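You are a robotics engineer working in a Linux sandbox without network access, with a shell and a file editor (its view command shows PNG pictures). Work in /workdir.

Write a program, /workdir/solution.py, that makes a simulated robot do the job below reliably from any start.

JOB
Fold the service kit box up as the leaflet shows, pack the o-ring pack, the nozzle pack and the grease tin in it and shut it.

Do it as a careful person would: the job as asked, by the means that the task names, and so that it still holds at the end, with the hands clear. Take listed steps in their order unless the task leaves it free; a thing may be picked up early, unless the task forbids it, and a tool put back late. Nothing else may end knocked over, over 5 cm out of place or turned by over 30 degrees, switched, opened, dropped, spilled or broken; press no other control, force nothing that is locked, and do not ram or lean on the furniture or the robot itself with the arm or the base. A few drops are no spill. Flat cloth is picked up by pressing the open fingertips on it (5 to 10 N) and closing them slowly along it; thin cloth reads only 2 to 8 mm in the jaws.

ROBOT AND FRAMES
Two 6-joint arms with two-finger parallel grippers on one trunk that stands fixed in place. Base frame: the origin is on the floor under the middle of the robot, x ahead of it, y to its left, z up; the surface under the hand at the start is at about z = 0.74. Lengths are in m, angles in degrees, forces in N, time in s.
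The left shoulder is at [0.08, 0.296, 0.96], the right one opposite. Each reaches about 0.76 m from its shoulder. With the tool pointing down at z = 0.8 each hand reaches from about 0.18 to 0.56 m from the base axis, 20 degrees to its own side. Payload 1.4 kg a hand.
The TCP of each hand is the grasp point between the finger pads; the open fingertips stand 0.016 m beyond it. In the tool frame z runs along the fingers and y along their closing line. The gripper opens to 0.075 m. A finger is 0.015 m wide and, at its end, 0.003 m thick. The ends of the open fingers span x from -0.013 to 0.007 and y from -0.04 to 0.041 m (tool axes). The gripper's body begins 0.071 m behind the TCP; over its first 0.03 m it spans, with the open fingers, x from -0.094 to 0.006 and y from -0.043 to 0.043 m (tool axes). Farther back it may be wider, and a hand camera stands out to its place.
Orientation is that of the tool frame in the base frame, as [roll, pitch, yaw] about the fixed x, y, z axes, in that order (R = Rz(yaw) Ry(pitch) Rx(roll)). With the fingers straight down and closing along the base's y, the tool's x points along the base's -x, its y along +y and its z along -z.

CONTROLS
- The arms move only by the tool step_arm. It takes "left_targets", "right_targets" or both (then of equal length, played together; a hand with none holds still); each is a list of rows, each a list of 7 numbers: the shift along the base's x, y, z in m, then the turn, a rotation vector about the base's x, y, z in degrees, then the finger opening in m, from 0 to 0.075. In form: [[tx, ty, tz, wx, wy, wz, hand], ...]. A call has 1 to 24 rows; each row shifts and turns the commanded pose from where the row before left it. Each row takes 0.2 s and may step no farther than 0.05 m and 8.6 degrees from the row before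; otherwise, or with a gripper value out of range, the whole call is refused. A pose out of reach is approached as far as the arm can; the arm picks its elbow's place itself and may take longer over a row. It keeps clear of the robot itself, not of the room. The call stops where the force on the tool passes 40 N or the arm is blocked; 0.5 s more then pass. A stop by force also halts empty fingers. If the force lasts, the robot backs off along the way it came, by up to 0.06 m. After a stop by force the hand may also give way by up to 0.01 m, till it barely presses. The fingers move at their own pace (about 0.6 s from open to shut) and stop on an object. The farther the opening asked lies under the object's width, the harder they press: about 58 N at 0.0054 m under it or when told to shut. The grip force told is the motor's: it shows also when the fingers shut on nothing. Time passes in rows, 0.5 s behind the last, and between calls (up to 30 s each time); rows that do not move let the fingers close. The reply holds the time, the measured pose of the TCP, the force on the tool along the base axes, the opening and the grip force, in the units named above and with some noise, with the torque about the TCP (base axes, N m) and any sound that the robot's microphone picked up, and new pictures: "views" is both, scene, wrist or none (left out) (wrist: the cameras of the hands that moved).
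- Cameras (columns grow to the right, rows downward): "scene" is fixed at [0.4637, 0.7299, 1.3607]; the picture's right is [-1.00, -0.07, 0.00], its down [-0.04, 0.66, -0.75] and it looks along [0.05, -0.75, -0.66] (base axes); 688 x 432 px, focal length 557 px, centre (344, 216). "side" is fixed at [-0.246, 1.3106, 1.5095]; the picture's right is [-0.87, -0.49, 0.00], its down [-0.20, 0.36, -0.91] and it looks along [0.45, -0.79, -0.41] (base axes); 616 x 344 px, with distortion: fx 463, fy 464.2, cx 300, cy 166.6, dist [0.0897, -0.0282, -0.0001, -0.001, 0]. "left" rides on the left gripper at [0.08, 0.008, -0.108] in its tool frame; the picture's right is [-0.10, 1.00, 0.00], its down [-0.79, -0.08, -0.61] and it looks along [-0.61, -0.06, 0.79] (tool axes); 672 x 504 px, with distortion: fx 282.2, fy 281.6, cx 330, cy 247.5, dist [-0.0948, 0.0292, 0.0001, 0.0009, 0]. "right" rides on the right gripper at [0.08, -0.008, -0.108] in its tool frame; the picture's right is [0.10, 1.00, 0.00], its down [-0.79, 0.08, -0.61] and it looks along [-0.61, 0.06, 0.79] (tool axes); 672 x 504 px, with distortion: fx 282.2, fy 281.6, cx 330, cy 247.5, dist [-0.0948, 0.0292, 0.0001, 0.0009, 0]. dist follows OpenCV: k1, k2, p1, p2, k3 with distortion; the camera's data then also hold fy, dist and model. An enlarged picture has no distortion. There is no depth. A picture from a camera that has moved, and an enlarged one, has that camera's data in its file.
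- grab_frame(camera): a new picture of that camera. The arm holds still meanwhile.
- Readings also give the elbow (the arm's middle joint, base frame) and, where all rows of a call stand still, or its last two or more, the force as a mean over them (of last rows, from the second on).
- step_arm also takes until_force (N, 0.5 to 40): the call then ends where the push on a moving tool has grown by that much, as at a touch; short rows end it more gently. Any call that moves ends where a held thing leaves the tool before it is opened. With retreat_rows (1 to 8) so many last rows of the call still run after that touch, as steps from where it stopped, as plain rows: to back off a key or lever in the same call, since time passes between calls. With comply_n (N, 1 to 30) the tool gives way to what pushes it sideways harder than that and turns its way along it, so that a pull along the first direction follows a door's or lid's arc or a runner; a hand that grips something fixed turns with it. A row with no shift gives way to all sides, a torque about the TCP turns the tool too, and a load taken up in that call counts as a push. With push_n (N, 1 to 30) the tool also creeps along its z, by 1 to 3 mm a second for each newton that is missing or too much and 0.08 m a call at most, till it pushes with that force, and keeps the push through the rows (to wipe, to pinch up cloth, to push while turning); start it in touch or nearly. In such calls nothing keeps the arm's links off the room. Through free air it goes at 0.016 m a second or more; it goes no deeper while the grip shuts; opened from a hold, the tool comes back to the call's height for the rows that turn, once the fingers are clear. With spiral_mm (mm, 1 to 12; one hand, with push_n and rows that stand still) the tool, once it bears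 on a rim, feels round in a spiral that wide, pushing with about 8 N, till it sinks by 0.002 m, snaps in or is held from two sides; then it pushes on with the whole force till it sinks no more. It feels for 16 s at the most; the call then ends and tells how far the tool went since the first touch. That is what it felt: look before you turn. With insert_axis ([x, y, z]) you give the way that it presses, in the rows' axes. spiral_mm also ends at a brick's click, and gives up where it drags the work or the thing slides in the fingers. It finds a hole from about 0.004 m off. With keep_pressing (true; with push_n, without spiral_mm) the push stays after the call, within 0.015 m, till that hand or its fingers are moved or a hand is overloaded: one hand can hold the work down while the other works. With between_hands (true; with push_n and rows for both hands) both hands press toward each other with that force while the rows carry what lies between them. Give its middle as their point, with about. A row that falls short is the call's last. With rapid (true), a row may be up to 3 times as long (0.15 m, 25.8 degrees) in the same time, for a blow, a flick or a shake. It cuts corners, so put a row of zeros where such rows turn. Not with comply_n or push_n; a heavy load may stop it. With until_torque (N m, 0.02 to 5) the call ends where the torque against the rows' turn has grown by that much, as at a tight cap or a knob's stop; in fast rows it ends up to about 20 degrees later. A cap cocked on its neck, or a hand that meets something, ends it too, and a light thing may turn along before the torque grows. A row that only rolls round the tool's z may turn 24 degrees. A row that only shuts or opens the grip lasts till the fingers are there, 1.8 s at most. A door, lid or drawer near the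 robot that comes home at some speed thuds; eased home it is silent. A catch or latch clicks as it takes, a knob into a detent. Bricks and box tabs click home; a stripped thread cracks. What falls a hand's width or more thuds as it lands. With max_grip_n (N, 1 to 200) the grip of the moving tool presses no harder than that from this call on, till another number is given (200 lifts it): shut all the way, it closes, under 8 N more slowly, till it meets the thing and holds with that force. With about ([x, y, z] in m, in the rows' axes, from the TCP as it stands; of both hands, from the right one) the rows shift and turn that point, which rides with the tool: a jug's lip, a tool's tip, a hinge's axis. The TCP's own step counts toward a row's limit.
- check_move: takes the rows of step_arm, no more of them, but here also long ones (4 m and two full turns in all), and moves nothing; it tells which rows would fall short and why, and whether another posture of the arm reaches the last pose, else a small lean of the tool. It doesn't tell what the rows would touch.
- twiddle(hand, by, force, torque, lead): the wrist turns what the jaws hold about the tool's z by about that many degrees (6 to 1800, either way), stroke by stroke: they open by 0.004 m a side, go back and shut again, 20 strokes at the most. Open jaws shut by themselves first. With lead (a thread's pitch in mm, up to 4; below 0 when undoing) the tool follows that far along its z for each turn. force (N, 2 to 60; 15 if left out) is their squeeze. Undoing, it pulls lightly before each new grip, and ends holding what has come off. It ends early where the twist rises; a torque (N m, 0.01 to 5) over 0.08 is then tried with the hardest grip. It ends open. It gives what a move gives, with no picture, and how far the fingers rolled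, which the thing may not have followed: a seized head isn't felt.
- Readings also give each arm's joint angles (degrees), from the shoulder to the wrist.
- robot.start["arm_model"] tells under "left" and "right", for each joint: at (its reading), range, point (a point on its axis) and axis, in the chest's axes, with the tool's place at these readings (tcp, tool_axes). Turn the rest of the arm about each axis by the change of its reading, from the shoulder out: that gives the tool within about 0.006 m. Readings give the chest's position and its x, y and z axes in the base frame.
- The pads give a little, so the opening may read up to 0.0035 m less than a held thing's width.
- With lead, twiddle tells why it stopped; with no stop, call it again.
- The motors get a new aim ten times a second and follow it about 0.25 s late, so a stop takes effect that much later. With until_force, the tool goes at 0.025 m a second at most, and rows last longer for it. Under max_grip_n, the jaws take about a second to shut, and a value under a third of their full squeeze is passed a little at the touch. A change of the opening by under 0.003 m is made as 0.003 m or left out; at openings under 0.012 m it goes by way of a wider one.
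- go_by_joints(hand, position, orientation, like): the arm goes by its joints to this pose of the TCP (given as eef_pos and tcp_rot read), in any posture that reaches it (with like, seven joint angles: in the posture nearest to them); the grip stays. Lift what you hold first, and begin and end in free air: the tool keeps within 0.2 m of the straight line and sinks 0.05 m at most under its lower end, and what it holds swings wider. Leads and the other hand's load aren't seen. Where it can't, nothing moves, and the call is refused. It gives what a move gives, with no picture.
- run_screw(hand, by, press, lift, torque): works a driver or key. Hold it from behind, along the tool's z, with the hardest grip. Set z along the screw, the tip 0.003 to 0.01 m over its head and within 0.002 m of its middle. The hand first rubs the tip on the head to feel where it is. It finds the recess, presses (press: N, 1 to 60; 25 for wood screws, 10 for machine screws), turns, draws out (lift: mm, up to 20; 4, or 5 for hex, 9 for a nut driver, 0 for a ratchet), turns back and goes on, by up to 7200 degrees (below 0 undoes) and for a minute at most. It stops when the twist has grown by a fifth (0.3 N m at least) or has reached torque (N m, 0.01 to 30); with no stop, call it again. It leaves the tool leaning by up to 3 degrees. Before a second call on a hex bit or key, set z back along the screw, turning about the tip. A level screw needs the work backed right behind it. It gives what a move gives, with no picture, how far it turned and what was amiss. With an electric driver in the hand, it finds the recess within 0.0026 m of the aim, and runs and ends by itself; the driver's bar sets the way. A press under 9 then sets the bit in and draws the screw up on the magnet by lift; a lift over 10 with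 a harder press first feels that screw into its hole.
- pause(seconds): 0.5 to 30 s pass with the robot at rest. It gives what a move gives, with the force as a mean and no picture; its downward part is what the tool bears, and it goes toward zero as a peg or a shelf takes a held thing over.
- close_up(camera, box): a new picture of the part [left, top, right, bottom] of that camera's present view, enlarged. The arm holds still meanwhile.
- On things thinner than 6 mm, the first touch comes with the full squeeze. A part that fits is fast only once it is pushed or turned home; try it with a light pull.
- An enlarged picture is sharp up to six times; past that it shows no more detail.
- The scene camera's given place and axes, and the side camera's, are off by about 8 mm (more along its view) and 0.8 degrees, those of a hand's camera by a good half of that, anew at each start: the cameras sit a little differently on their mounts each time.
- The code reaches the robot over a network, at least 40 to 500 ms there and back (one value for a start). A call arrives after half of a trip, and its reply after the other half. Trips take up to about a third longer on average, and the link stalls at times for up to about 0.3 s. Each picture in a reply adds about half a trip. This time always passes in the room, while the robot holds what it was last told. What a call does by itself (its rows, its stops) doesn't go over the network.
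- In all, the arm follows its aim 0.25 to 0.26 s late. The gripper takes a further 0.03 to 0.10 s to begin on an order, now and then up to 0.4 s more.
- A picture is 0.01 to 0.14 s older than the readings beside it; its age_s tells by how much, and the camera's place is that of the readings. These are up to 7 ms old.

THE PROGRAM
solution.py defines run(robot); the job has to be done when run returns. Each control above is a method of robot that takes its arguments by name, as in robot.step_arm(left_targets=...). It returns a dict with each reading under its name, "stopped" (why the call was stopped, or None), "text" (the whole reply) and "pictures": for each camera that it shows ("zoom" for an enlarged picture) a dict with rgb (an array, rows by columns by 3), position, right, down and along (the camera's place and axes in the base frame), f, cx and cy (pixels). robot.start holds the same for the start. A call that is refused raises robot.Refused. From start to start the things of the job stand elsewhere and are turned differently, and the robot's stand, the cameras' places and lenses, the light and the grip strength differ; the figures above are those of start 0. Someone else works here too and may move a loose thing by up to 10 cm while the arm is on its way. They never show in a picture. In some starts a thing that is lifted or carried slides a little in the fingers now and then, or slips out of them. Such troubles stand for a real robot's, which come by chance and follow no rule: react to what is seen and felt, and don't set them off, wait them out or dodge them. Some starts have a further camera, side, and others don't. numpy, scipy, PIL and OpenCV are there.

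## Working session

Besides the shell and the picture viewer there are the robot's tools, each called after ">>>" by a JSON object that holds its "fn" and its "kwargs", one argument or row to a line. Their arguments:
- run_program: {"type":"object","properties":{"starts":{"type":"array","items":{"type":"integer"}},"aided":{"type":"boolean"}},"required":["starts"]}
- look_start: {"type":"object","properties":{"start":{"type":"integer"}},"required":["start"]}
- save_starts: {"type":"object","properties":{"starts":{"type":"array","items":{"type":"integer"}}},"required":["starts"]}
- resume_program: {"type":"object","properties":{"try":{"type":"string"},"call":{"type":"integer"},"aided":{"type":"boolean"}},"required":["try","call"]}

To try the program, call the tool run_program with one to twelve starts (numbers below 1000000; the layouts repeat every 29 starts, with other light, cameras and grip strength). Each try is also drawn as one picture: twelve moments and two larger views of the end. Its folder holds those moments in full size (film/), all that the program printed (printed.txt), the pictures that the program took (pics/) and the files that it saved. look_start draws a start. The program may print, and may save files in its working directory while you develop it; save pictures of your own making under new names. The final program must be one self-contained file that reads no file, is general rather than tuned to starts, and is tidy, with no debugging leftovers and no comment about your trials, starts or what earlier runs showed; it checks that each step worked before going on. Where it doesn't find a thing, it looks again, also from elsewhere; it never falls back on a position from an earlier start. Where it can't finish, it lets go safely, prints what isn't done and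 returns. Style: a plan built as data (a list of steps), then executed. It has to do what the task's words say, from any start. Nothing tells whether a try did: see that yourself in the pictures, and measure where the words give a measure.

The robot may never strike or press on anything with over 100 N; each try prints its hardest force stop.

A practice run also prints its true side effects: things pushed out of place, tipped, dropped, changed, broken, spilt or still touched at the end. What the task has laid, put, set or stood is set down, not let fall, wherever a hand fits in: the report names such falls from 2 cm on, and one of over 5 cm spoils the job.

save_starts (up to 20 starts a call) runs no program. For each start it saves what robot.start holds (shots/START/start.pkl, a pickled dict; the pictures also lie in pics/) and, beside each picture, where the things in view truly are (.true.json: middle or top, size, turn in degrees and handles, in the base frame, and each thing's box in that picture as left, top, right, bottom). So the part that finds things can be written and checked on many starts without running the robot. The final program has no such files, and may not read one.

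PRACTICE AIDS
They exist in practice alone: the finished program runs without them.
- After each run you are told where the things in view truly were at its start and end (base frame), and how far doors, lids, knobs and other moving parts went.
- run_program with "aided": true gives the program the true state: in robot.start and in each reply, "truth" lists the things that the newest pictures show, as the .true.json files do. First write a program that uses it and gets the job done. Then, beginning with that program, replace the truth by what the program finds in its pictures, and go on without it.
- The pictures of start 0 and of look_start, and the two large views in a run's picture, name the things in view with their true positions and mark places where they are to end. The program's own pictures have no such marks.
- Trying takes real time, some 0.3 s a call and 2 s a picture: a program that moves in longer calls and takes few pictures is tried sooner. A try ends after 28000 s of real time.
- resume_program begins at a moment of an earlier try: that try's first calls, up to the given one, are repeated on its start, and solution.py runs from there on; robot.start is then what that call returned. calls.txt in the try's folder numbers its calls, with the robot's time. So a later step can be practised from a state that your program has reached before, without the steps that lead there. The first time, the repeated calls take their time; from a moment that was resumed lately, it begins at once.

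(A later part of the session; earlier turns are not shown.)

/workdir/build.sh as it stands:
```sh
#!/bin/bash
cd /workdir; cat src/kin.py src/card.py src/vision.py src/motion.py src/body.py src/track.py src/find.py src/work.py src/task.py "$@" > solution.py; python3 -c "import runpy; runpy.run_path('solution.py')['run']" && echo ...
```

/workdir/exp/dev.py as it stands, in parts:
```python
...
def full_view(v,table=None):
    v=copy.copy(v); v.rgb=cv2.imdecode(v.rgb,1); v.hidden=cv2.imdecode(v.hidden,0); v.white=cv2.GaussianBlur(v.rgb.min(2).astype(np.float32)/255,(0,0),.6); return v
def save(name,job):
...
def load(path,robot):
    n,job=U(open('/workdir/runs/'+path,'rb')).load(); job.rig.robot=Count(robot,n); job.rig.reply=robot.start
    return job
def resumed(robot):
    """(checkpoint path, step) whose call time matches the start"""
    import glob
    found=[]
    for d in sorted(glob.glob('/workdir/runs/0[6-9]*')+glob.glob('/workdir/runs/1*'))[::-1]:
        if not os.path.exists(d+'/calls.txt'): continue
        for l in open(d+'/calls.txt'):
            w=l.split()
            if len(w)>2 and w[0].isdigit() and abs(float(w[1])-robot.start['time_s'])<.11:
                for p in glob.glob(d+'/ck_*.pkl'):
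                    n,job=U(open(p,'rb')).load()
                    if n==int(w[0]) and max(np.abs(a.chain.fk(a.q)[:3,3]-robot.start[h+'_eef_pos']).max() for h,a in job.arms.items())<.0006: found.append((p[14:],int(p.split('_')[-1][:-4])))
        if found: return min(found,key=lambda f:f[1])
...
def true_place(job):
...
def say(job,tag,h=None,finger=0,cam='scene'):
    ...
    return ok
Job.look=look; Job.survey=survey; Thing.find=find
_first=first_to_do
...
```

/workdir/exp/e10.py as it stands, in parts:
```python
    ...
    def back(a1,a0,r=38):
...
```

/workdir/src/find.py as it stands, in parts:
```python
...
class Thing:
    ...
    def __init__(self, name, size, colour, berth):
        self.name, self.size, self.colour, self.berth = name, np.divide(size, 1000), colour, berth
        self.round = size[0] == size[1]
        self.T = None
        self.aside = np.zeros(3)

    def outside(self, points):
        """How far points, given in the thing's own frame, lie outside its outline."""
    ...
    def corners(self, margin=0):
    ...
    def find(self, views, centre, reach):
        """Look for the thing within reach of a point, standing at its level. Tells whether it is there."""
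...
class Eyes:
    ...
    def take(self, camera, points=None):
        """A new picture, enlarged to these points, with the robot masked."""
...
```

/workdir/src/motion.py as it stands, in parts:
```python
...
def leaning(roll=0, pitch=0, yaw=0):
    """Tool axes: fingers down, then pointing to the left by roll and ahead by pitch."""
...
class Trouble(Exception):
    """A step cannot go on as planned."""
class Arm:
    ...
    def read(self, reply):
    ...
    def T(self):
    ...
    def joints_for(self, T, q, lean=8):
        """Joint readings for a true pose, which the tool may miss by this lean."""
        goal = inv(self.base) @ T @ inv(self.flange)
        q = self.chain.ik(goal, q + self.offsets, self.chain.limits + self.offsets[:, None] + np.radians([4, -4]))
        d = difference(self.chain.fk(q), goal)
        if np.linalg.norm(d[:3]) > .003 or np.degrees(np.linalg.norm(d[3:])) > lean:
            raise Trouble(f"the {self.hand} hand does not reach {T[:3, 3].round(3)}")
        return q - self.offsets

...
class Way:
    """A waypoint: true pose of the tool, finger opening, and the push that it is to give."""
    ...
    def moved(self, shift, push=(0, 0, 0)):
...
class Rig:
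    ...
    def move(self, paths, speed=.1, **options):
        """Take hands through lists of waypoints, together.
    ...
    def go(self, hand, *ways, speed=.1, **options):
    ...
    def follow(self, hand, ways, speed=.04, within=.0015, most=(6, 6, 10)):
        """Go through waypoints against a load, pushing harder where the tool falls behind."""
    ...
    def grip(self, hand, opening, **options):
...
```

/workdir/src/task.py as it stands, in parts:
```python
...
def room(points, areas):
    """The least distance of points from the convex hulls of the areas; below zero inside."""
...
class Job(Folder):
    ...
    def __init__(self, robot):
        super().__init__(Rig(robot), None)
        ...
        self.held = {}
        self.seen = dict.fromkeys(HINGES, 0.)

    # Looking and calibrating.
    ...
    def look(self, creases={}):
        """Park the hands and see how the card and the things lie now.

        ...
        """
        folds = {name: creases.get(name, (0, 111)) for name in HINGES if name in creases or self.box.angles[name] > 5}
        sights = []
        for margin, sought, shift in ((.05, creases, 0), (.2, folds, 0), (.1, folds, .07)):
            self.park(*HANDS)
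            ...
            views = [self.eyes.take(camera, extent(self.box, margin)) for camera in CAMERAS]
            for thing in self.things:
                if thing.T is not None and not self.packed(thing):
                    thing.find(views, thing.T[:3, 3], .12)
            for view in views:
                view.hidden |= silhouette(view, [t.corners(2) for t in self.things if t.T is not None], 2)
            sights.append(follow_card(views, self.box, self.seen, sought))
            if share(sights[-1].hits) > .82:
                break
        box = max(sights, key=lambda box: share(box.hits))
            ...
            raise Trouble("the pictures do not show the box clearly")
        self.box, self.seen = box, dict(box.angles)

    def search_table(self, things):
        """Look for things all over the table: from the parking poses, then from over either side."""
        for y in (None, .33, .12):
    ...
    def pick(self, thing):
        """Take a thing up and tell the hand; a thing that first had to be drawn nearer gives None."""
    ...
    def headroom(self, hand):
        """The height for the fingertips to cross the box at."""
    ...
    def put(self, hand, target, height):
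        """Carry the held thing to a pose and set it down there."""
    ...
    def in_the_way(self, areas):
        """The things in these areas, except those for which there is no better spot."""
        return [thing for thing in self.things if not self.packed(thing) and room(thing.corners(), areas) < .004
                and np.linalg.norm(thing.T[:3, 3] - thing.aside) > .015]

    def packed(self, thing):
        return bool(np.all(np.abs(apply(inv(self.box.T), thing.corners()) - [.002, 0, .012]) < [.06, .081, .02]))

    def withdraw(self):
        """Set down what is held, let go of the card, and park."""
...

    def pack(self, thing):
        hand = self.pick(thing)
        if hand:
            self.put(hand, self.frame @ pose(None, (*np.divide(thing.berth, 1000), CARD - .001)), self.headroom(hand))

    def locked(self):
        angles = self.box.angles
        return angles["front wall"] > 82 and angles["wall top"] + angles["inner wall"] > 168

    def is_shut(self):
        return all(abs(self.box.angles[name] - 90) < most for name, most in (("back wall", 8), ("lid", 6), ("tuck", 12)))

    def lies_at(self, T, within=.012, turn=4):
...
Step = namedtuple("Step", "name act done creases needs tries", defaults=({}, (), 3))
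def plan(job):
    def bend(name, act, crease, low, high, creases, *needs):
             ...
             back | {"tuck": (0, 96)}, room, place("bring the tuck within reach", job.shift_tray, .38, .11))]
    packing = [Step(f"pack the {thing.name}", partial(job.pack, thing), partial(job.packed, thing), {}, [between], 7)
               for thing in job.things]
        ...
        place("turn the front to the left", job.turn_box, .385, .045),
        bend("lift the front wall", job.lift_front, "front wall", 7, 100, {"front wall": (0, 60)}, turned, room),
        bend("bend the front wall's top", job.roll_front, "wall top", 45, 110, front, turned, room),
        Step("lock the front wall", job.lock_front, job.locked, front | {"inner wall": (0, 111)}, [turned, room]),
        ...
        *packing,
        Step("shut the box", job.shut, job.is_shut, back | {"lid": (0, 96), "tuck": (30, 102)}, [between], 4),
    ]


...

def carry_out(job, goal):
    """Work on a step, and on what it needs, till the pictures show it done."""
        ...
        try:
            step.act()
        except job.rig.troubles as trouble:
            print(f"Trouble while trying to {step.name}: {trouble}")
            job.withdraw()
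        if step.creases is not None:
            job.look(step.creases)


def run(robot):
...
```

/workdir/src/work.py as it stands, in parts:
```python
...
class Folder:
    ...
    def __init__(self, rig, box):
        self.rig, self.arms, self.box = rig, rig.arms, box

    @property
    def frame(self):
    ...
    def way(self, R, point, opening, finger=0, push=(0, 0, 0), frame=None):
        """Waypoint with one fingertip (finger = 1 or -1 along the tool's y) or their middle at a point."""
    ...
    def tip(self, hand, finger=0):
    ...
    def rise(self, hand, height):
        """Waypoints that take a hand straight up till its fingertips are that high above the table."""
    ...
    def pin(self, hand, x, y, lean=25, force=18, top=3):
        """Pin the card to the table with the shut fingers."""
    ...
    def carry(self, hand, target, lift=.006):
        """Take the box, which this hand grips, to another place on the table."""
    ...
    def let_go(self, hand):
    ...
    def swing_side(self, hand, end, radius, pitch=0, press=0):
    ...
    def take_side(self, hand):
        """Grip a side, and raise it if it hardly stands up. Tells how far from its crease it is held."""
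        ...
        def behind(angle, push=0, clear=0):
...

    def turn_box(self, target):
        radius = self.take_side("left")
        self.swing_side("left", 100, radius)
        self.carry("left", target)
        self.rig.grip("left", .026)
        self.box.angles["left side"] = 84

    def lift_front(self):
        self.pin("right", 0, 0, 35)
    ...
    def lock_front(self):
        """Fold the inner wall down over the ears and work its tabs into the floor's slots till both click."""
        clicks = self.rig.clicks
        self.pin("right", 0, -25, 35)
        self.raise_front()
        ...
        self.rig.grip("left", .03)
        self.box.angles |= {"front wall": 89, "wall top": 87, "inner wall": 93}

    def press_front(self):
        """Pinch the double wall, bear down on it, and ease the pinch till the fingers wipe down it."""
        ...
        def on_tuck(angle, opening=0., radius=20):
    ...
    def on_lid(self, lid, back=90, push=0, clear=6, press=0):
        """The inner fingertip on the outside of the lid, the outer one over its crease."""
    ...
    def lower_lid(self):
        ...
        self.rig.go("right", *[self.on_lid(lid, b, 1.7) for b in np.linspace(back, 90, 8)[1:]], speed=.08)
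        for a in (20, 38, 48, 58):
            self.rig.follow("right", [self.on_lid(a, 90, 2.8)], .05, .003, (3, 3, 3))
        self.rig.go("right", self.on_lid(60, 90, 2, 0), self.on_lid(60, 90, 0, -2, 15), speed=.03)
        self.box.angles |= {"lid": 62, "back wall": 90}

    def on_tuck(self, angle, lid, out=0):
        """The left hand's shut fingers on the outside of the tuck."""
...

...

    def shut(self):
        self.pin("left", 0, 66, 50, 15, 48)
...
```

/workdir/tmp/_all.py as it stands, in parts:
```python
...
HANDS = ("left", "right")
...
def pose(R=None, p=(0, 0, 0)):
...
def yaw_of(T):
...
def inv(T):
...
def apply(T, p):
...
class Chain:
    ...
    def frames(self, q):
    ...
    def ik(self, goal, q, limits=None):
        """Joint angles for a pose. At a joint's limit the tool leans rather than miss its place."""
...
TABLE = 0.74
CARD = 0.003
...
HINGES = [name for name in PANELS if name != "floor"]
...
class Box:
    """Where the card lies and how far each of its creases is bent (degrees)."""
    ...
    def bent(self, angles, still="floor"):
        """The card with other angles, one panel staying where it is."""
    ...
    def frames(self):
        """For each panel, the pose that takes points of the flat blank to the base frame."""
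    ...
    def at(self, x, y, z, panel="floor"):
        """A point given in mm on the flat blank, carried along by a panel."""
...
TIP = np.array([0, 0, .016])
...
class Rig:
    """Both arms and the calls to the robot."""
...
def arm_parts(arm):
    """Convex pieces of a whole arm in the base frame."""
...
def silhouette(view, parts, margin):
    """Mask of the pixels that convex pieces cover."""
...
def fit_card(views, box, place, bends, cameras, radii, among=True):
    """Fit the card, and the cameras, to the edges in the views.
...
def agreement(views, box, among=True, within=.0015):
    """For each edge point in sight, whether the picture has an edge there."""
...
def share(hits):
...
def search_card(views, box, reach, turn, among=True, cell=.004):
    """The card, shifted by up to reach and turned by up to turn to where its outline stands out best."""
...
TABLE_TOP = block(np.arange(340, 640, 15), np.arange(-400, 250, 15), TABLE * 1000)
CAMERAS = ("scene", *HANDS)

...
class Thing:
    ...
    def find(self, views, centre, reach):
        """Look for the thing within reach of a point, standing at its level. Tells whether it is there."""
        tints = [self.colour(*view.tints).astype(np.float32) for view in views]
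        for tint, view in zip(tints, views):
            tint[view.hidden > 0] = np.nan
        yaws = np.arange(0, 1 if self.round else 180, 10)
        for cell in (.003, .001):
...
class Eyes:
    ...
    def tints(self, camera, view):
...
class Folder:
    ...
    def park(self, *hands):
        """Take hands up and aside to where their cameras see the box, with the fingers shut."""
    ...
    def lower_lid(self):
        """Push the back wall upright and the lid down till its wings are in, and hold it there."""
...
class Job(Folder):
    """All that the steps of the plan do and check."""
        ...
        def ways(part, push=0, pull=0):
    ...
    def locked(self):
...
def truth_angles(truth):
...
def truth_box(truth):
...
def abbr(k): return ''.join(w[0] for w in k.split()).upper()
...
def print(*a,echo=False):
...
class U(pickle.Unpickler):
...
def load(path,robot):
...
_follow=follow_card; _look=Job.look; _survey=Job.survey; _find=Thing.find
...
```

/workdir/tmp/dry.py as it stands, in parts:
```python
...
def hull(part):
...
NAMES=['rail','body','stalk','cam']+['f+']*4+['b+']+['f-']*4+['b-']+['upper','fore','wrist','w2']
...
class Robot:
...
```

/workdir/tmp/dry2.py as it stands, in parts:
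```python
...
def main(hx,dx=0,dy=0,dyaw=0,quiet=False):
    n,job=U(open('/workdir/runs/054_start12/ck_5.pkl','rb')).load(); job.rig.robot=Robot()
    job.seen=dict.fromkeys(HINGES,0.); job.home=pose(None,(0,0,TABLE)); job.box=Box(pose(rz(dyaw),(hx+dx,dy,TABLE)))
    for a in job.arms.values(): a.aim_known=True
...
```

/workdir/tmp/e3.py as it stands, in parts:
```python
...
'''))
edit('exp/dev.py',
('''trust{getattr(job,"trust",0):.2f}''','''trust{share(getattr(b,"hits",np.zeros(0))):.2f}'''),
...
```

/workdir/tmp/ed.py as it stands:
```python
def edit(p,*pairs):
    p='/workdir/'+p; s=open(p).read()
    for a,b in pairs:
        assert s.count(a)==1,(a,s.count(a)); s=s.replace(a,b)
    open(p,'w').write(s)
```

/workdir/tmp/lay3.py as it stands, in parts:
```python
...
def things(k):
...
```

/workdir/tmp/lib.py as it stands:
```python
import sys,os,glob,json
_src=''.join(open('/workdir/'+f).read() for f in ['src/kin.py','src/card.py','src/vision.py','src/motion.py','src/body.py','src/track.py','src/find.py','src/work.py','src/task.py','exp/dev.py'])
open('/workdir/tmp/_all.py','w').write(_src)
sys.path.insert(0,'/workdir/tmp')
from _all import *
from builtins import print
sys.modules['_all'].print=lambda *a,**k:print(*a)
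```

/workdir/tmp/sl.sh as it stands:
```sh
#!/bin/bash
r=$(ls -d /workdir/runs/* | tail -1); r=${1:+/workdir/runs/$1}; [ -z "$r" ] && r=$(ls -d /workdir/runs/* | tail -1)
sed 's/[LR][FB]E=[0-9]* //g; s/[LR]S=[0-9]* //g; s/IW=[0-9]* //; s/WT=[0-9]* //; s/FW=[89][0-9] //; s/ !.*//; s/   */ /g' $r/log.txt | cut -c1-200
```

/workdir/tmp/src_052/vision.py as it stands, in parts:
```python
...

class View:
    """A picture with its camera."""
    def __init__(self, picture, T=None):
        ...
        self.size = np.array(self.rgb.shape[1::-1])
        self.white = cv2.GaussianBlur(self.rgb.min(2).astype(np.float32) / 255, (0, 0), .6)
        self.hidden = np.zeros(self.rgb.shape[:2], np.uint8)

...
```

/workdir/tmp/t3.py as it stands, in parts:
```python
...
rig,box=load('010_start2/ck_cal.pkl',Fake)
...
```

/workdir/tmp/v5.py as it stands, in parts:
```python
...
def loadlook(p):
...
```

```bash
cd /workdir/tmp; cat > e5.py <<'EOF'
from ed import edit
s=open('/workdir/src/work.py').read()
a=s.index('    def on_tuck(self, angle, lid, out=0):'); b=s.index('    def shut(self):')
s=s[:a]+'''    def on_tuck(self, angle, lid, radius, out=0):
        """The left hand's shut fingers on the outside of the tuck. Their push leans the back wall back."""
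        give = np.interp(angle, (75, 104), (0, 4))
        F = inv(self.frame) @ self.box.bent({"tuck": angle, "lid": lid + give, "back wall": 90 - give}).frames()["tuck"]
        point = apply(F, np.array([242.6 + radius, 0, -1 - out]) / 1000) * 1000
        return self.way(leaning(-45, 5), point, 0., 0, .11 * max(angle - self.box.angles["tuck"], 0) * F[:3, 2])

    def tuck_in(self):
        """Push the tuck inward while the lid goes down, till it is behind the front wall."""
        angle, here = self.box.angles["tuck"], Way(self.arms["left"].T, 0.)
        self.rig.go("left", here, here.moved(-.04 * here.T[:3, 2]), self.on_tuck(angle, 60, 22, 25), self.on_tuck(angle, 60, 22, 5))
        for a, lid, radius in ((angle + 12, 62, 22), (max(angle + 12, 88), 64, 23), (99, 66, 25), (104, 70, 26), (104, 74, 25), (102, 78, 19)):
            self.rig.move({"left": [self.on_tuck(a, lid, radius)], "right": [self.on_lid(lid, 90, 0, -2, 15)]}, .03)
            self.rig.follow("left", [self.on_tuck(a, lid, radius)], .03, .002, (3, 5, 2))
        self.rig.go("right", *[self.on_lid(a, 90, 0, -1, 15) for a in (81, 84)], speed=.04)
        if self.tip("right", 1)[2] > 64:
            raise Trouble("the tuck does not go in behind the front wall")
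        self.rig.go("left", Way(self.arms["left"].T, 0.), self.on_tuck(90, 74, 22, 30))
        self.rig.go("right", self.on_lid(90, 90, 0, 0, 12), self.on_lid(90, 90, 0, 5, 10), speed=.04)
        self.let_go("right")
        self.box.angles |= {"lid": 93, "back wall": 89, "tuck": 86}

'''+s[b:]
open('/workdir/src/work.py','w').write(s)
edit('src/work.py',
('''        for a in (20, 38, 48, 58):
            self.rig.follow''','''        for a in [a for a in (20, 38, 48) if a > lid] + [58]:
            self.rig.follow'''),
('''        self.box.angles |= {"lid": 62, "back wall": 90}''','''        self.box.angles |= {"lid": 60, "back wall": 90}'''),
('''        self.rig, self.arms, self.box = rig, rig.arms, box
''','''        self.rig, self.arms, self.box = rig, rig.arms, box
        self.latched = ()
'''),
('''        self.box.angles |= {"front wall": 89, "wall top": 87, "inner wall": 93}
''','''        self.box.angles |= {"front wall": 89, "wall top": 87, "inner wall": 93}
        self.latched = ("wall top", "inner wall") if self.rig.clicks >= clicks + 2 else ()
'''),
('''        clicks = self.rig.clicks
        self.pin(''','''        clicks, self.latched = self.rig.clicks, ()
        self.pin('''),
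('''    def turn_box(self, target):
        radius = self.take_side("left")
        self.swing_side("left", 100, radius)
        self.carry("left", target)
        self.rig.grip("left", .026)
''','''    def turn_box(self, target):
        """Carry the box by its left side, which gives, so that the floor stays a little behind."""
        radius = self.take_side("left")
        self.swing_side("left", 100, radius)
        self.carry("left", target @ pose(None, (0, .013, 0)))
        self.rig.grip("left", .026)
        self.box.T = target
'''))
edit('src/motion.py',
('''        q = self.chain.ik(goal, q + self.offsets, self.chain.limits + self.offsets[:, None] + np.radians([4, -4]))
''','''        margins = np.radians([4, 4, 4, np.interp(np.degrees(q[2]), (35, 60), (8, 4)), 4, 4])
        q = self.chain.ik(goal, q + self.offsets, self.chain.limits + self.offsets[:, None] + np.outer(margins, [1, -1]))
'''))
edit('src/find.py',
('''        self.T = None
        self.aside = np.zeros(3)
''','''        self.T = None
        self.aside = np.zeros(3)
        self.packed = False
'''))
edit('src/task.py',
('''        folds = {name: creases.get(name, (0, 111)) for name in HINGES if name in creases or self.box.angles[name] > 5}
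''','''        creases = {name: span for name, span in creases.items() if name not in self.latched}
        folds = {name: creases.get(name, (0, 111)) for name in HINGES
                 if name in creases or self.box.angles[name] > 5 and name not in self.latched}
        loose = [thing for thing in self.things if thing.T is not None and not thing.packed]
'''),
('''            for thing in self.things:
                if thing.T is not None and not self.packed(thing):
                    thing.find(views, thing.T[:3, 3], .12)
            for view in views:
                view.hidden |= silhouette(view, [t.corners(2) for t in self.things if t.T is not None], 2)
''','''            for thing in loose:
                thing.find(views, thing.T[:3, 3], .12)
            for view in views:
                view.hidden |= silhouette(view, [thing.corners(2) for thing in loose], 2)
'''),
('''        self.box, self.seen = box, dict(box.angles)
''','''        self.box, self.seen = box, dict(box.angles)
        for thing in self.things:
            thing.T = self.berth(thing) if thing.packed else thing.T
'''),
('''if not self.packed(thing) and room(thing.corners(), areas) < .004''','''if not thing.packed and room(thing.corners(), areas) < .004'''),
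('''    def packed(self, thing):
        return bool(np.all(np.abs(apply(inv(self.box.T), thing.corners()) - [.002, 0, .012]) < [.06, .081, .02]))

''',''),
('''    def pack(self, thing):
        hand = self.pick(thing)
        if hand:
            self.put(hand, self.frame @ pose(None, (*np.divide(thing.berth, 1000), CARD - .001)), self.headroom(hand))
''','''    def berth(self, thing):
        return self.frame @ pose(None, (*np.divide(thing.berth, 1000), CARD - .001))

    def pack(self, thing):
        hand, berth = self.pick(thing), self.berth(thing)
        if hand:
            self.put(hand, berth, self.headroom(hand))
            self.rig.go(hand, *self.rise(hand, .07))
            thing.packed = thing.find([self.eyes.take(hand)], berth[:3, 3], .015)
'''),
('''        return angles["front wall"] > 82 and angles["wall top"] + angles["inner wall"] > 168
''','''        return angles["front wall"] > 82 and angles["wall top"] + angles["inner wall"] > 168

    def front_is_lifted(self):
        return self.box.at(-163.8, 0, 0, "inner wall")[2] - self.box.T[2, 3] > .0115
'''),
('''(("back wall", 8), ("lid", 6), ("tuck", 12)))''','''(("back wall", 8), ("lid", 9), ("tuck", 12)))'''),
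('''partial(job.pack, thing), partial(job.packed, thing), {}''','''partial(job.pack, thing), partial(getattr, thing, "packed"), {}'''),
('''        bend("lift the front wall", job.lift_front, "front wall", 7, 100, {"front wall": (0, 60)}, turned, room),
''','''        Step("lift the front wall", job.lift_front, job.front_is_lifted, dict.fromkeys(front, (0, 45)), [turned, room]),
'''),
('''back | {"lid": (0, 96), "tuck": (30, 102)}''','''back | {"lid": (0, 96), "tuck": (-12, 102)}'''),
('''        try:
            step.act()
        except job.rig.troubles as trouble:
            print(f"Trouble while trying to {step.name}: {trouble}")
            job.withdraw()
        if step.creases is not None:
            job.look(step.creases)
''','''        attempt(job, step.name, step.act)
        if step.creases is not None and not any(attempt(job, "look", partial(job.look, step.creases)) for _ in range(2)):
            raise Trouble("cannot see the box")
'''),
('''def carry_out(job, goal):''','''def attempt(job, name, act):
    try:
        act()
    except job.rig.troubles as trouble:
        print(f"Trouble while trying to {name}: {trouble}")
        job.withdraw()
        return False
    return True


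def carry_out(job, goal):'''))
EOF
python3 e5.py; cd ..; ./build.sh; cd tmp; grep -l "Thing\|things" t?.py w?.py v?.py; cat t3.py
```

```text
built
t1.py
v1.py
v2.py
v4.py
v5.py
v9.py
from lib import *
log,BT,mount=pickle.load(open('../runs/019_start2/log.pkl','rb'))
class Fake: start=None; Refused=None
rig,box=load('010_start2/ck_cal.pkl',Fake)
L=rig.arms['left']
v=View(log[0][1]); fit_card([v],box,np.zeros(6),{},[[.015]*3+[.02]*3],[.03,.02,.012,.006,.003,.002]); corr=v.T@inv(v.told)
ims=[[],[]]
for k,(tag,p,q,T,op) in enumerate(log[1:]):
    L.q=q; L.opening=op; w=View(p); w.T=corr@w.told if k%2==0 else L.camera
    parts=arm_parts(L)
    if k%2: parts=parts[:2]+parts[4:14]
    m=silhouette(w,parts,0); im=w.rgb[...,::-1].copy(); im=np.uint8(255*(im/255)**.6)
    cv2.drawContours(im,cv2.findContours(m,cv2.RETR_LIST,cv2.CHAIN_APPROX_NONE)[0],-1,(0,255,0),1)
    ims[k%2].append(cv2.resize(im,(430,int(430*im.shape[0]/im.shape[1])),interpolation=cv2.INTER_AREA))
cv2.imwrite('a.png',np.vstack([np.hstack(i) for i in ims]))
```

```bash
cd /workdir/tmp; cat v4.py; cat v2.py | head -40; nproc
```

```text
from lib import *
from lay3 import things
from PIL import Image
import _all as A
def pic(run,n):
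    j=json.load(open(f'../runs/{run}/pics/{n}.json')); j['rgb']=np.array(Image.open(f'../runs/{run}/pics/{n}.png').convert('RGB')); return j
F={'old':dark_blue,'a':lambda r,g,b:ramp(b-1.2*r,.58,.8),'b':lambda r,g,b:ramp(b-1.3*r,.55,.85),'c':lambda r,g,b:ramp(b-1.15*r,.55,.75)}
cases=[]
for k in range(20):
    s=pickle.load(open(f'../shots/{k}/start.pkl','rb')); T=things(k); tb=Box(truth_box(list(T.values())))
    class R:
        start=s
        def grab_frame(self,camera): return dict(pictures=s['pictures'])
    job=Job(R()); views=[]
    for c in CAMERAS:
        v=job.eyes.take(c); b=search_card([v],Box(pose(None,(.39,0,.74))),.22,44)
        fit_card([v],b,np.zeros(6),{},[[.015]*3+[.05]*3],[.015,.01,.006,.003,.002])
        h=agreement([v],b)
        if c=='scene': print(k,f'{share(h):.2f} {h.sum()}',difference(b.T,tb.T)[[0,1,5]]*[1000,1000,57],end='; ')
        if share(h)<.8: continue
        v.T=tb.T@inv(b.T)@v.T; views.append(v)
    cases.append((k,views,np.array(T['o-ring pack']['centre'][:2])))
print()
for n,c in (('099_left',(.41,.259)),('103_left',(.41,.259)),('107_left',(.41,.259)),('150_left',(.505,.255))):
    v=View(pic('055_start6',n)); job.eyes.table={}; v.tints=job.eyes.tints('left',v); cases.append((n,[v],np.array(c)))
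t=job.things[0]
for name,f in F.items():
    t.colour=f; out=name
    for k,views,c in cases:
        t.T=None; ok=A._find(t,views,np.array([.42,-.02,TABLE]) if len(str(k))<3 else np.r_[c+[.05,0],TABLE],.42 if len(str(k))<3 else .12)
        out+=f' {k}:{t.match*100:.0f}'+('!' if not ok or np.linalg.norm(t.T[:2,3]-c)>(.006 if len(str(k))<3 else .03) else '')
    print(out)
from lib import *
from lay3 import things
import time
for k in range(20):
    s=pickle.load(open(f'../shots/{k}/start.pkl','rb')); T=things(k); tb=Box(truth_box(list(T.values())))
    class R:
        start=s
        def grab_frame(self,camera): return dict(pictures=s['pictures'])
    job=Job(R()); views=[]
    for c in CAMERAS:
        v=job.eyes.take(c); b=search_card([v],Box(pose(None,(.39,0,.74))),.22,44)
        fit_card([v],b,np.zeros(6),{},[[.015]*3+[.05]*3],[.015,.01,.006,.003,.002])
        if share(agreement([v],b))<.8: continue
        v.T=tb.T@inv(b.T)@v.T; views.append(v)
    out=f'{k} {len(views)}'; t0=time.time()
    for t in job.things:
        ok=_find(t,views,np.array([.42,-.02,TABLE]),.42) if False else sys.modules['_all']._find(t,views,np.array([.42,-.02,TABLE]),.42)
        c=T.get(t.name); out+=f' | m{t.match:.2f}'
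        if ok and c: out+=f" {(t.T[:2,3]-c['centre'][:2])*1000}"+('' if t.round else f" {(yaw_of(t.T)-c['yaw']+90)%180-90:.0f}")
    print(out,f'{time.time()-t0:.1f}s')
2
```

```bash
cd /workdir/tmp; python3 - <<'EOF'
from ed import edit
edit('src/find.py',('''        tints = [self.colour(*view.tints).astype(np.float32) for view in views]
        for tint, view in zip(tints, views):
            tint[view.hidden > 0] = np.nan
''','''        tints = []
        for view in views:
            letter = int(LETTER * view.f[0] / np.linalg.norm(centre - view.T[:3, 3])) * 2 + 1
            tint = cv2.morphologyEx(self.colour(*view.tints).astype(np.float32), cv2.MORPH_CLOSE, np.ones((letter, letter)))
            tints.append(np.where(view.hidden, np.nan, tint))
'''),('''CAMERAS = (''','''LETTER = .002
CAMERAS = ('''))
EOF
cat > v11.py <<'EOF'
from v5 import *
from lay3 import things
import _all as A
cases=[]
for k in range(20):
    s=pickle.load(open(f'../shots/{k}/start.pkl','rb')); T=things(k); tb=Box(truth_box(list(T.values())))
    class R:
        start=s
        def grab_frame(self,camera): return dict(pictures=s['pictures'])
    job=Job(R()); views=[]
    for c in CAMERAS:
        v=job.eyes.take(c); b=search_card([v],Box(pose(None,(.39,0,.74))),.22,44)
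        fit_card([v],b,np.zeros(6),{},[[.015]*3+[.05]*3],[.015,.01,.006,.003,.002])
        if share(agreement([v],b))<.8: continue
        v.T=tb.T@inv(b.T)@v.T; views.append(v)
    cases.append((k,views,T))
for L in (0,.002,.003):
    A.LETTER=L
    for t in job.things:
        pos=[];neg=[];err=[]
        for k,views,T in cases:
            c=T.get(t.name)
            t.T=None; ok=A._find(t,views,np.array([.42,-.02,TABLE]),.42); pos.append(t.match)
            if not ok or not c: err.append(-1); neg.append(0); continue
            err.append(np.linalg.norm(t.T[:2,3]-c['centre'][:2]))
            H=[v.hidden.copy() for v in views]
            for v in views: v.hidden|=silhouette(v,[t.corners(8)],2)
            A._find(t,views,np.array([.42,-.02,TABLE]),.42); neg.append(t.match)
            for v,h in zip(views,H): v.hidden=h
        print(L,t.name[:3],'pos',*[f'{v*100:.0f}' for v in pos],'\n      neg',*[f'{v*100:.0f}' for v in neg],'\n      err',*[f'{v*1000:.0f}' for v in err])
EOF
python3 v11.py; python3 v9.py | cut -c1-150
```

```text
0 o-r pos 80 84 82 76 88 68 51 57 82 72 58 76 73 81 75 76 72 84 72 63 
      neg 40 13 19 23 6 10 30 17 24 12 4 15 16 30 27 27 25 17 6 15 
      err 1 1 1 1 1 0 1 1 0 1 0 1 1 0 1 1 0 1 1 1
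0 noz pos 75 75 79 81 73 81 68 83 79 82 69 83 75 70 62 72 84 77 70 21 
      neg 2 0 0 0 0 0 0 0 0 0 0 0 0 0 0 0 0 5 0 0 
      err 3 2 1 2 2 1 3 1 4 3 2 1 1 3 4 1 2 2 3 -1000
0 gre pos 76 73 69 79 72 72 78 77 77 83 72 80 71 77 76 73 79 74 81 86 
      neg 0 0 0 0 0 0 0 0 0 0 0 0 0 0 0 0 0 0 0 0 
      err 1 1 2 4 1 1 2 2 1 2 1 3 1 2 1 1 1 1 1 3
0.002 o-r pos 82 85 84 78 90 69 53 58 83 75 60 77 75 84 78 77 73 86 73 65 
      neg 39 13 19 24 6 11 31 18 24 12 5 15 16 30 27 27 25 17 7 15 
      err 1 1 1 1 1 0 1 1 0 1 0 1 1 0 1 1 0 1 1 1
0.002 noz pos 75 75 79 81 74 81 68 83 79 82 72 83 75 70 62 72 84 77 70 22 
      neg 2 0 0 0 0 0 0 0 0 0 0 0 0 0 0 0 0 6 0 0 
      err 3 2 1 2 2 1 3 1 4 3 2 1 1 3 4 1 2 2 3 -1000
0.002 gre pos 79 76 71 82 76 76 84 80 80 85 78 82 76 80 80 75 79 77 84 89 
      neg 0 0 0 0 0 0 0 0 0 0 0 0 0 0 0 0 0 0 0 0 
      err 1 1 2 4 1 1 2 2 1 2 1 3 1 2 1 1 1 1 1 3
0.003 o-r pos 82 85 86 78 90 72 53 62 86 81 60 80 78 84 78 78 77 90 76 65 
      neg 39 13 19 24 6 11 31 18 26 13 5 16 17 30 27 28 25 17 7 15 
      err 1 1 1 1 1 0 1 1 0 1 0 1 1 0 1 1 0 1 1 1
0.003 noz pos 75 75 79 81 74 81 68 83 79 82 72 83 75 70 62 72 84 77 70 22 
      neg 3 0 0 0 0 0 0 0 0 0 0 0 0 0 0 0 0 6 0 0 
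      err 3 2 1 2 2 1 3 1 4 3 2 1 1 3 4 1 2 2 3 -1000
0.003 gre pos 81 76 79 82 76 80 84 86 84 85 78 84 79 80 80 77 84 81 84 89 
      neg 0 0 0 0 0 0 0 0 0 0 0 0 0 0 0 0 0 0 0 0 
      err 1 1 2 4 1 1 2 2 1 2 1 3 1 2 1 1 1 1 1 3
061_start3/look_0721.pkl o-ring pack  | 0.42 [1. 6.] | 0.27 [0. 0.] | 0.56 [ 1. -9.] | 0.77 [ 1. 15.] true [ 0.2  7.8 10. ]
061_start3/look_0721.pkl nozzle pack  | 0.66 [-1. -1.] | 0.50 [15. -3.] | 0.89 [-1. -3.] | 0.88 [-2.  2.] true [-2.2  0.6 10. ]
061_start3/look_0721.pkl grease tin   | 0.38 [0. 0.] | 0.00 [0. 0.] | 0.61 [-1. -3.] | 0.56 [-2.  1.] true [-2.   0.3 10. ]
061_start4/look_0803.pkl o-ring pack  | 0.43 [2. 1.] | 0.24 [0. 0.] | 0.59 [ 2. -6.] | 0.81 [1. 7.] true [ 0.5  2.  10. ]
061_start4/look_0803.pkl nozzle pack  | 0.72 [-2. -2.] | 0.71 [-3. -1.] | 0.89 [-1. -6.] | 0.89 [-2. -1.] true [-2.2 -3.1 10. ]
061_start4/look_0803.pkl grease tin   | 0.36 [0. 0.] | 0.13 [0. 0.] | 0.45 [ 1. -4.] | 0.55 [0. 2.] true [-1.  -0.5 10. ]
061_start9/look_0758.pkl o-ring pack  | 0.39 [0. 0.] | 0.17 [0. 0.] | 0.53 [ -2. -12.] | 0.79 [-2. 11.] true [-4.2  6.3 10. ]
061_start9/look_0758.pkl nozzle pack  | 0.50 [ 1. -3.] | 0.00 [0. 0.] | 0.91 [ 2. -5.] | 0.89 [0. 0.] true [-1.  -1.5 10. ]
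061_start9/look_0758.pkl grease tin   | 0.38 [0. 0.] | 0.00 [0. 0.] | 0.64 [ 3. -3.] | 0.54 [1. 1.] true [-0.1 -0.9 10. ]
061_start0/look_0763.pkl o-ring pack  | 0.37 [0. 0.] | 0.26 [0. 0.] | 0.58 [ 3. -3.] | 0.66 [ 3. 13.] true [ 1.9  3.1 10. ]
061_start0/look_0763.pkl nozzle pack  | 0.70 [-3. -4.] | 0.72 [-3. -6.] | 0.86 [-1. -5.] | 0.89 [-2.  0.] true [-2.7 -1.9 10. ]
061_start0/look_0763.pkl grease tin   | 0.54 [1. 0.] | 0.57 [ 0. -3.] | 0.57 [ 2. -2.] | 0.55 [1. 2.] true [ 0.9  1.  10. ]
061_start6/look_0744.pkl o-ring pack  | 0.52 [1. 2.] | 0.54 [ -1. -15.] | 0.58 [ 2. -7.] | 0.72 [ 1. 11.] true [ 0.5  2.1 10. ]
061_start6/look_0744.pkl nozzle pack  | 0.82 [-3. -2.] | 0.88 [-4. -4.] | 0.87 [-2. -3.] | 0.89 [-3.  0.] true [-5.1 -1.  10. ]
061_start6/look_0744.pkl grease tin   | 0.55 [ 0. -1.] | 0.59 [-1. -2.] | 0.56 [ 2. -2.] | 0.53 [0. 1.] true [-0.   2.2 10. ]
```

```bash
cd /workdir/tmp; sed -i 's/LETTER \* view/.003 * view/; /^LETTER = /d' ../src/find.py; cat > v12.py <<'EOF'
from v5 import *
import _all
k=float(sys.argv[1]); S=[]; bad=0
for p in sorted(glob.glob('/workdir/runs/061_start[0369]/look_*.pkl'))+sorted(glob.glob('/workdir/runs/061_start4/look_0[0-8]*.pkl'))+glob.glob('/workdir/runs/065*/look*.pkl'):
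    if int(p[-8:-4])<100 or int(p[-8:-4])>860: continue
    views,box,before,creases,truth=loadlook(p[14:])
    if 'tuck' in creases and 'lid' in creases: creases['tuck']=(-12,102)
    for v in views:
        c=v.rgb.astype(np.float32)/255; v.white=cv2.GaussianBlur(np.maximum(c.min(2)-k*np.maximum(c[...,0]-c[...,2],0)+.12*k,0),(0,0),.6)
    b=_all._follow(views,box,before,creases); s=share(b.hits); S.append(s)
    ta=truth_angles(truth); e=' '.join(f'{abbr(n)}{b.angles[n]:.0f}/{v:.0f}' for n,v in ta.items() if abs(v-b.angles[n])>7.5)
    if e or s<.8: print(p[18:-4],f'{s:.2f}',e)
print(k,len(S),np.mean(S),np.percentile(S,[0,5,25,50])*100)
EOF
export OMP_NUM_THREADS=1 OPENBLAS_NUM_THREADS=1; (python3 v12.py 0 > o0.txt &  sleep 2; python3 v12.py .5 > o5.txt; wait); cat o0.txt; echo; cat o5.txt
```

```text
start0/look_0548 0.80 
start0/look_0595 0.79 
start0/look_0616 0.79 
start0/look_0644 0.76 
start0/look_0667 0.72 
start0/look_0698 0.73 
start0/look_0729 0.70 
start0/look_0763 0.68 
start0/look_0818 0.64 
start3/look_0468 0.75 
start3/look_0698 0.80 
start3/look_0779 0.63 
start3/look_0827 0.69 
start6/look_0486 0.79 
start6/look_0576 0.76 
start6/look_0598 0.78 
start6/look_0622 0.78 
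start6/look_0650 0.78 
start6/look_0671 0.77 
start6/look_0694 0.76 
start6/look_0716 0.77 
start6/look_0744 0.76 
start6/look_0792 0.67 T50/-6
start6/look_0837 0.77 
start9/look_0394 0.84 IW8/-0 WT7/27 FW11/3
start9/look_0489 0.89 WT71/84
start9/look_0805 0.78 
start9/look_0852 0.80 
start4/look_0521 0.92 WT75/84 IW64/95
start4/look_0852 0.78 
start3/look_0799 0.71 
0.0 137 0.8713398438647393 [63.2 71.8 81.3 88.2]

start0/look_0644 0.80 
start0/look_0667 0.77 
start0/look_0698 0.76 
start0/look_0729 0.74 
start0/look_0763 0.76 
start0/look_0818 0.43 T59/2 L37/48 BW63/51
start3/look_0468 0.77 
start3/look_0779 0.73 
start3/look_0827 0.76 
start6/look_0576 0.79 
start6/look_0622 0.78 
start6/look_0694 0.78 
start6/look_0716 0.79 
start6/look_0744 0.79 
start9/look_0394 0.86 IW8/-0 WT7/27 FW11/3
start9/look_0489 0.90 WT64/84 IW110/95
start4/look_0521 0.93 WT67/84 IW79/95
start4/look_0852 0.79 
start3/look_0799 0.72 
0.5 137 0.8898567274695408 [42.7 76.7 85.6 89.8]
```

```bash
cd /workdir/tmp; python3 - <<'EOF'
from ed import edit
edit('src/vision.py',('''        self.white = cv2.GaussianBlur(self.rgb.min(2).astype(np.float32) / 255, (0, 0), .6)
''','''        self.white = whiteness(self.rgb)
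'''),('''class View:''','''def whiteness(rgb):
    """High on the card's faces; low on its brown cuts, on the table and on what is dark."""
    c = rgb.astype(np.float32) / 255
    return cv2.GaussianBlur(np.maximum(c.min(2) - .5 * np.maximum(c[..., 0] - c[..., 2], 0) + .06, 0), (0, 0), .6)


class View:'''))
edit('exp/dev.py',("v.white=cv2.GaussianBlur(v.rgb.min(2).astype(np.float32)/255,(0,0),.6)","v.white=whiteness(v.rgb)"),
("abs(float(w[1])-robot.start['time_s'])<.11","abs(float(w[1])-robot.start['time_s'])<3"),
("Job.look=look;",'''_hold=Job.check_hold
def check_hold(job,hand):
    t=job.held[hand]; r=job.rig.robot; r.fresh={}; r.grab_frame(camera=hand); c=r.fresh.get(t.name); a=job.arms[hand]; p=true_place(job)
    if c: print(f'    held {t.name[:3]} o{a.opening*1000:.1f} at',(np.array(c['centre'])-apply(a.T,TIP)-(p[0]-job.box.T[:3,3] if p else 0))*1000,f'yaw{(c["yaw"]-yaw_of(a.T)+90)%180-90:.0f} tilt{c.get("tilt")}')
    _hold(job,hand)
Job.check_hold=check_hold; Job.look=look;'''))
edit('src/task.py',('''            if share(sights[-1].hits) > .82:
''','''            if share(sights[-1].hits) > min(.82, self.trust - .05):
'''),('''        self.box, self.seen = box, dict(box.angles)
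''','''        self.box, self.seen, self.trust = box, dict(box.angles), share(box.hits)
'''),('''        self.seen = dict.fromkeys(HINGES, 0.)
''','''        self.seen, self.trust = dict.fromkeys(HINGES, 0.), 1.
'''))
EOF
cd ..; ./build.sh exp/dev.py; cd tmp; sed -i 's/job.seen=dict.fromkeys(HINGES,0.);/job.seen=dict.fromkeys(HINGES,0.); job.latched=(); [setattr(t,"packed",False) for t in job.things];/' dry2.py; python3 dry2.py .375 2>&1 | cut -c1-220
```

```text
built
4 lift the right side 35s arms=32(f-/f-) joint left=6(4) aims=29(rail/wrist)
5 lift the left side 63s arms=45(wrist/rail) table=20(rightrail)
7 stand the left side up 34s table=20(leftrail)
8 fold the left front ear in 42s arms=15(rail/f+) aims=18(b-/f+)
9 fold the left back ear in 42s arms=10(rail/f-) aims=18(f-/f-)
10 fold the right front ear in 42s arms=15(f-/rail) aims=18(f-/b+)
11 fold the right back ear in 42s arms=10(f+/rail) aims=18(f+/f+)
12 turn the front to the left 21s 
13 lift the front wall 27s arms=50(wrist/wrist)
14 bend the front wall's top 42s shirt=5(left)
15 lock the front wall 67s arms=33(rail/rail)
16 raise the back wall and fold the left wing 33s arms=29(wrist/f-) aims=26(wrist/f-)
17 fold the right wing 31s arms=30(wrist/f+) board=17(rightrail) joint right=12(3) aims=29(wrist/f+)
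18 fold the tuck 23s arms=44(body/wrist) aims=44(body/wrist)
22 shut the box 60s arms=35(f+/f+) table=20(rightrail) board=21(rightcam) joint right=9(4) aims=24(f+/f+) stand=-43(right)
time 656.8000000000013
[[422.0, 257.0], [378.0, 252.0], [277.0, 191.0], [223.0, 135.0], [196.0, 78.0], [188.0, 15.0], [199.0, -50.0], [291.0, -288.0], [330.0, -286.0], [542.0, -201.0], [598.0, -156.0], [621.0, -128.0], [655.0, -66.0], [655.0, 
```

```bash
cd /workdir/tmp; cat > d5.py <<'EOF'
from lay3 import things
import numpy as np
for k in range(20):
    T=things(k); print(k,*[f"{n[:14]} {np.round(np.array(t.get('centre',t.get('top')))*1000).astype(int)} {np.round(np.array(t.get('size',[0]))*1000).astype(int)} y{t.get('yaw')};" for n,t in T.items() if not n.startswith(('service','o-ring','nozzle','grease')) and np.array(t.get('centre',t.get('top',[0,0])))[1]<-.3])
EOF
python3 d5.py | cut -c1-330
```

```text
0 adjusting knob [ 505 -470  853] [51 51 86] y-90.0; scrap dish [ 385 -620  752] [140  90  25] y-90.0; new piston [ 545 -605  790] [15 15 95] y-90.0;
1
2
3
4
5
6
7
8
9
10 adjusting knob [ 405 -470  853] [51 51 86] y-90.0; scrap dish [ 285 -620  752] [140  90  25] y-90.0; new piston [ 445 -605  790] [15 15 95] y-90.0;
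11
12 adjusting knob [ 455 -620  853] [51 51 86] y-90.0;
13
14
15
16
17
18
19
```

```bash
cd /workdir/tmp; cat > d6.py <<'EOF'
import dry
from dry import *
P=[]
def chk(rig):
    a=rig.arms['right']
    for n,p in zip(NAMES,arm_parts(a)):
        s=hull(p)[1]; s=s[(s[:,2]<.90)&(s[:,0]>.3)]
        if len(s): P.append((s[s[:,1].argmin()],n,TAG))
dry.check=chk; dry.SKIP=True
n,job=U(open('/workdir/runs/061_start3/ck_22.pkl','rb')).load(); job.rig.robot=Robot()
TAG='pin'; job.pin("left", 0, 66, 50, 15, 48); TAG='lower'; job.lower_lid(); TAG='tuck'; job.tuck_in(); TAG='park'; job.park(*HANDS)
for p,n,t in sorted(P,key=lambda p:p[0][1])[:40:3]: print(p*1000,n,t)
EOF
python3 d6.py
```

```text
[ 336.1 -447.9  884.2] wrist lower
[ 338.2 -426.9  873.8] wrist lower
[ 328.3 -415.5  892.3] w2 lower
[ 315.4 -413.7  882.7] body lower
[ 332.4 -404.5  855.8] w2 lower
[ 343.8 -383.1  883.7] wrist lower
[ 341.4 -362.9  862.9] w2 lower
[ 341.3 -357.5  871.3] w2 lower
[ 371.1 -348.4  789.2] rail lower
[ 300.3 -344.6  890.2] fore lower
[ 379.  -332.4  770.8] rail lower
[ 384.  -319.3  779.9] b- lower
[ 384.  -319.3  837.6] b- lower
[ 304.7 -314.5  897.2] fore lower
```

```bash
cd /workdir/tmp; python3 - <<'EOF'
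from ed import edit
edit('exp/dev.py',("job.rig.reply=robot.start\n    return job","""job.rig.reply=robot.start
    if not hasattr(job,'latched'):
        job.latched=('wall top','inner wall') if job.locked() else (); job.trust=1.
        for t in job.things: t.packed=t.T is not None and job.locked() and np.linalg.norm(t.T[:3,3]-job.box.T[:3,3])<.07
    return job"""))
EOF
cat > ../exp/x5.py <<'EOF'
_fol=Rig.follow
def fol(rig,hand,ways,*a,**k):
    _fol(rig,hand,ways,*a,**k); say(JOB,f'want{apply(inv(JOB.frame)@ways[-1].T,TIP)*1000}',hand,hand=='right')
Rig.follow=fol
_load=load
def load(*a):
    global JOB
    JOB=_load(*a); return JOB
EOF
cd ..; ./build.sh exp/dev.py exp/x5.py
```

```text
built
```

>>> {"fn": "resume_program", "kwargs": {
  "try": "061_start3",
  "call": 721,
  "aided": true
}}

```text
start 3: the program ran to its end; ended at 1561 s after 75 calls; force stops 0; side effects: none; picture: runs/066_start3/film.png
truly, at the start (base frame, m): service kit box middle [0.327, -0.046, 0.741], turned -109.0 degrees; o-ring pack middle [0.439, 0.233, 0.749], turned -180.0 degrees; service kit box inside top [0.329, -0.047, 0.743], turned -109.0 degrees; nozzle pack middle [0.336, -0.227, 0.749], turned -179.0 degrees; grease tin middle [0.62, -0.26, 0.749], turned -155.0 degrees; service kit box right back ear middle [0.378, -0.179, 0.741], turned to 0.0 degrees (shut 90.0, open 0.0); service kit box right side middle [0.292, -0.149, 0.741], turned to 0.0 degrees (shut 90.0, open 0.0); service kit box left front ear middle [0.274, 0.088, 0.741], turned to -0.0 degrees (shut 90.0, open 0.0); service kit box front wall middle [0.241, -0.016, 0.741], turned to -0.0 degrees (shut 90.0, open 0.0); service kit box wall top middle [0.216, -0.008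, 0.741], turned to -0.0 degrees (shut 90.0, open 0.0); service kit box inner wall middle [0.192, 0.001, 0.741], turned to -0.0 degrees (shut 90.0, open 0.0); service kit box left side middle [0.363, 0.057, 0.741], turned to 0.0 degrees (shut 90.0, open 0.0); service kit box right lid wing middle [0.466, -0.199, 0.741], turned to 0.0 degrees (shut 90.0, open 0.0); service kit box right front ear middle [0.203, -0.118, 0.741], turned to -0.0 degrees (shut 90.0, open 0.0); service kit box back wall middle [0.414, -0.076, 0.741], turned to -0.0 degrees (shut 90.0, open 0.0); service kit box lid middle [0.496, -0.105, 0.741], turned to -0.0 degrees (shut 90.0, open 0.0)
truly, at the end (base frame, m): service kit box middle [0.354, 0.035, 0.741], turned -179.0 degrees; o-ring pack middle [0.381, 0.06, 0.752], turned -179.0 degrees; service kit box inside top [0.354, 0.033, 0.743], turned -179.0 degrees; nozzle pack middle [0.375, 0.005, 0.752], turned 180.0 degrees; grease tin middle [0.305, 0.033, 0.752], turned -154.0 degrees; service kit box wall top middle [0.353, 0.101, 0.787], turned to 85.6 degrees (shut 90.0, open 0.0); service kit box right front ear middle [0.295, 0.1, 0.764], turned to 89.6 degrees (shut 90.0, open 0.0); service kit box front wall middle [0.353, 0.104, 0.764], turned to 89.4 degrees (shut 90.0, open 0.0); service kit box inner wall middle [0.353, 0.097, 0.765], turned to 93.4 degrees (shut 90.0, open 0.0); service kit box lid flap middle [0.353, 0.093, 0.762], turned to 85.1 degrees (shut 90.0, open 0.0); service kit box left front ear middle [0.411, 0.102, 0.764], turned to 89.6 degrees (shut 90.0, open 0.0); service kit box right side middle [0.267, 0.034, 0.764], turned to 89.6 degrees (shut 90.0, open 0.0); service kit box right back ear middle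 [0.293, -0.032, 0.764], turned to 89.4 degrees (shut 90.0, open 0.0); service kit box right lid wing middle [0.271, 0.03, 0.766], turned to 87.6 degrees (shut 90.0, open 0.0); service kit box lid middle [0.354, 0.029, 0.783], turned to 94.6 degrees (shut 90.0, open 0.0); service kit box back wall middle [0.355, -0.035, 0.764], turned to 88.3 degrees (shut 90.0, open 0.0)
truly, parts that move: service kit box right back ear turns from 90 (shut) to 0 (open) degrees: 0 at the start, 0 to 92.5 on the way, 89.4 at the end; service kit box right side turns from 90 (shut) to 0 (open) degrees: 0 at the start, 0 to 89.6 on the way, 89.6 at the end; service kit box left front ear turns from 90 (shut) to 0 (open) degrees: -0 at the start, -0 to 89.6 on the way, 89.6 at the end; service kit box front wall turns from 90 (shut) to 0 (open) degrees: -0 at the start, -0 to 89.4 on the way, 89.4 at the end; service kit box wall top turns from 90 (shut) to 0 (open) degrees: -0 at the start, -0 to 85.6 on the way, 85.6 at the end; service kit box inner wall turns from 90 (shut) to 0 (open) degrees: -0 at the start, -0 to 93.6 on the way, 93.4 at the end; service kit box left side turns from 90 (shut) to 0 (open) degrees: 0 at the start, 0 to 89.6 on the way, 89.6 at the end; service kit box right lid wing turns from 90 (shut) to 0 (open) degrees: 0 at the start, 0 to 87.7 on the way, 87.6 at the end
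resumed 061_start3/ck_22.pkl
end call 793 real127
```

```bash
cd /workdir; tmp/sl.sh
```

```text
resumed 061_start3/ck_22.pkl
[22] shut the box call 721 real1
 want[ 0. -60.1 86.4] [ -1.9 -46.1 117. ] F[ 0.6 6.3 -2.7] o70.7 L=20 BW=91 RW=88 LW=88 box[-6.3 0.1 2. ] 0 t0
 want[ 0. -48.2 81.7] [ -1.7 -22. 108.2] F[ 0. 1.8 -1. ] o70.7 L=38 BW=91 RW=88 T=59 box[-6.3 0.1 2. ] 0 t0
 want[ -0. -42.3 77.5] [ 0.9 -11.4 100.7] F[-0.1 -0. -1.8] o70.9 L=48 BW=90 T=59 RW=88 box[-6.3 0.1 1. ] 0 t0
 want[ 0. -37.4 72.4] [ 1.6 -2.8 90.1] F[-0.3 0.5 -1.6] o70.9 L=58 T=59 BW=90 RW=88 box[-6.3 0.1 1. ] 0 t0
 want[ 0. 62.3 93.6] [-0.9 62.1 94.8] F[ 0.3 -1.3 -1.9] o0.0 T=60 L=65 BW=91 RW=88 LW=88 box[-6.3 0.1 1. ] 0 t0
 want[ 0. 58.1 83.6] [-0.3 59.6 83.2] F[-0.2 -4.8 -2.6] o0.0 T=76 L=69 BW=90 RW=88 box[-6.3 0.1 1. ] 0 t0
 want[ 0. 54.7 75.1] [ 1.1 52.5 78.2] F[ 0.3 -5.5 -3.8] o0.0 T=85 L=78 BW=85 RW=88 box[-6.3 0.1 1. ] 0 t0
 want[ 0. 53.8 64.7] [-2.1 52.9 65.3] F[ 0.6 -6.5 -2.9] o0.0 T=96 L=80 BW=86 RW=88 box[-6.3 -0.9 1. ] 0 t0
 want[-0. 54.8 56.8] [ 0.8 54.5 58.9] F[ 0.5 -7. -3.1] o0.0 T=92 L=83 BW=86 RW=88 box[-6.3 -1.9 1. ] 0 t0
 want[-0. 56.3 54. ] [ 0.8 54.6 57.5] F[ 0. -5.4 -3.1] o0.0 T=92 L=83 BW=86 RW=88 box[-5.3 -1.9 1. ] 0 t0
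 look793x3 cpu18.6 t1547 trust0.73 box[360.1 34.5] -89.4 BW=88 L=95 T=86 LW=87 RW=88 || off[-6.1 0.5] -0.0 true: 
end call 793 real127
cost {'step_arm': (56, 99), 'grab_frame': (10, 8), 'close_up': (9, 7)}
```

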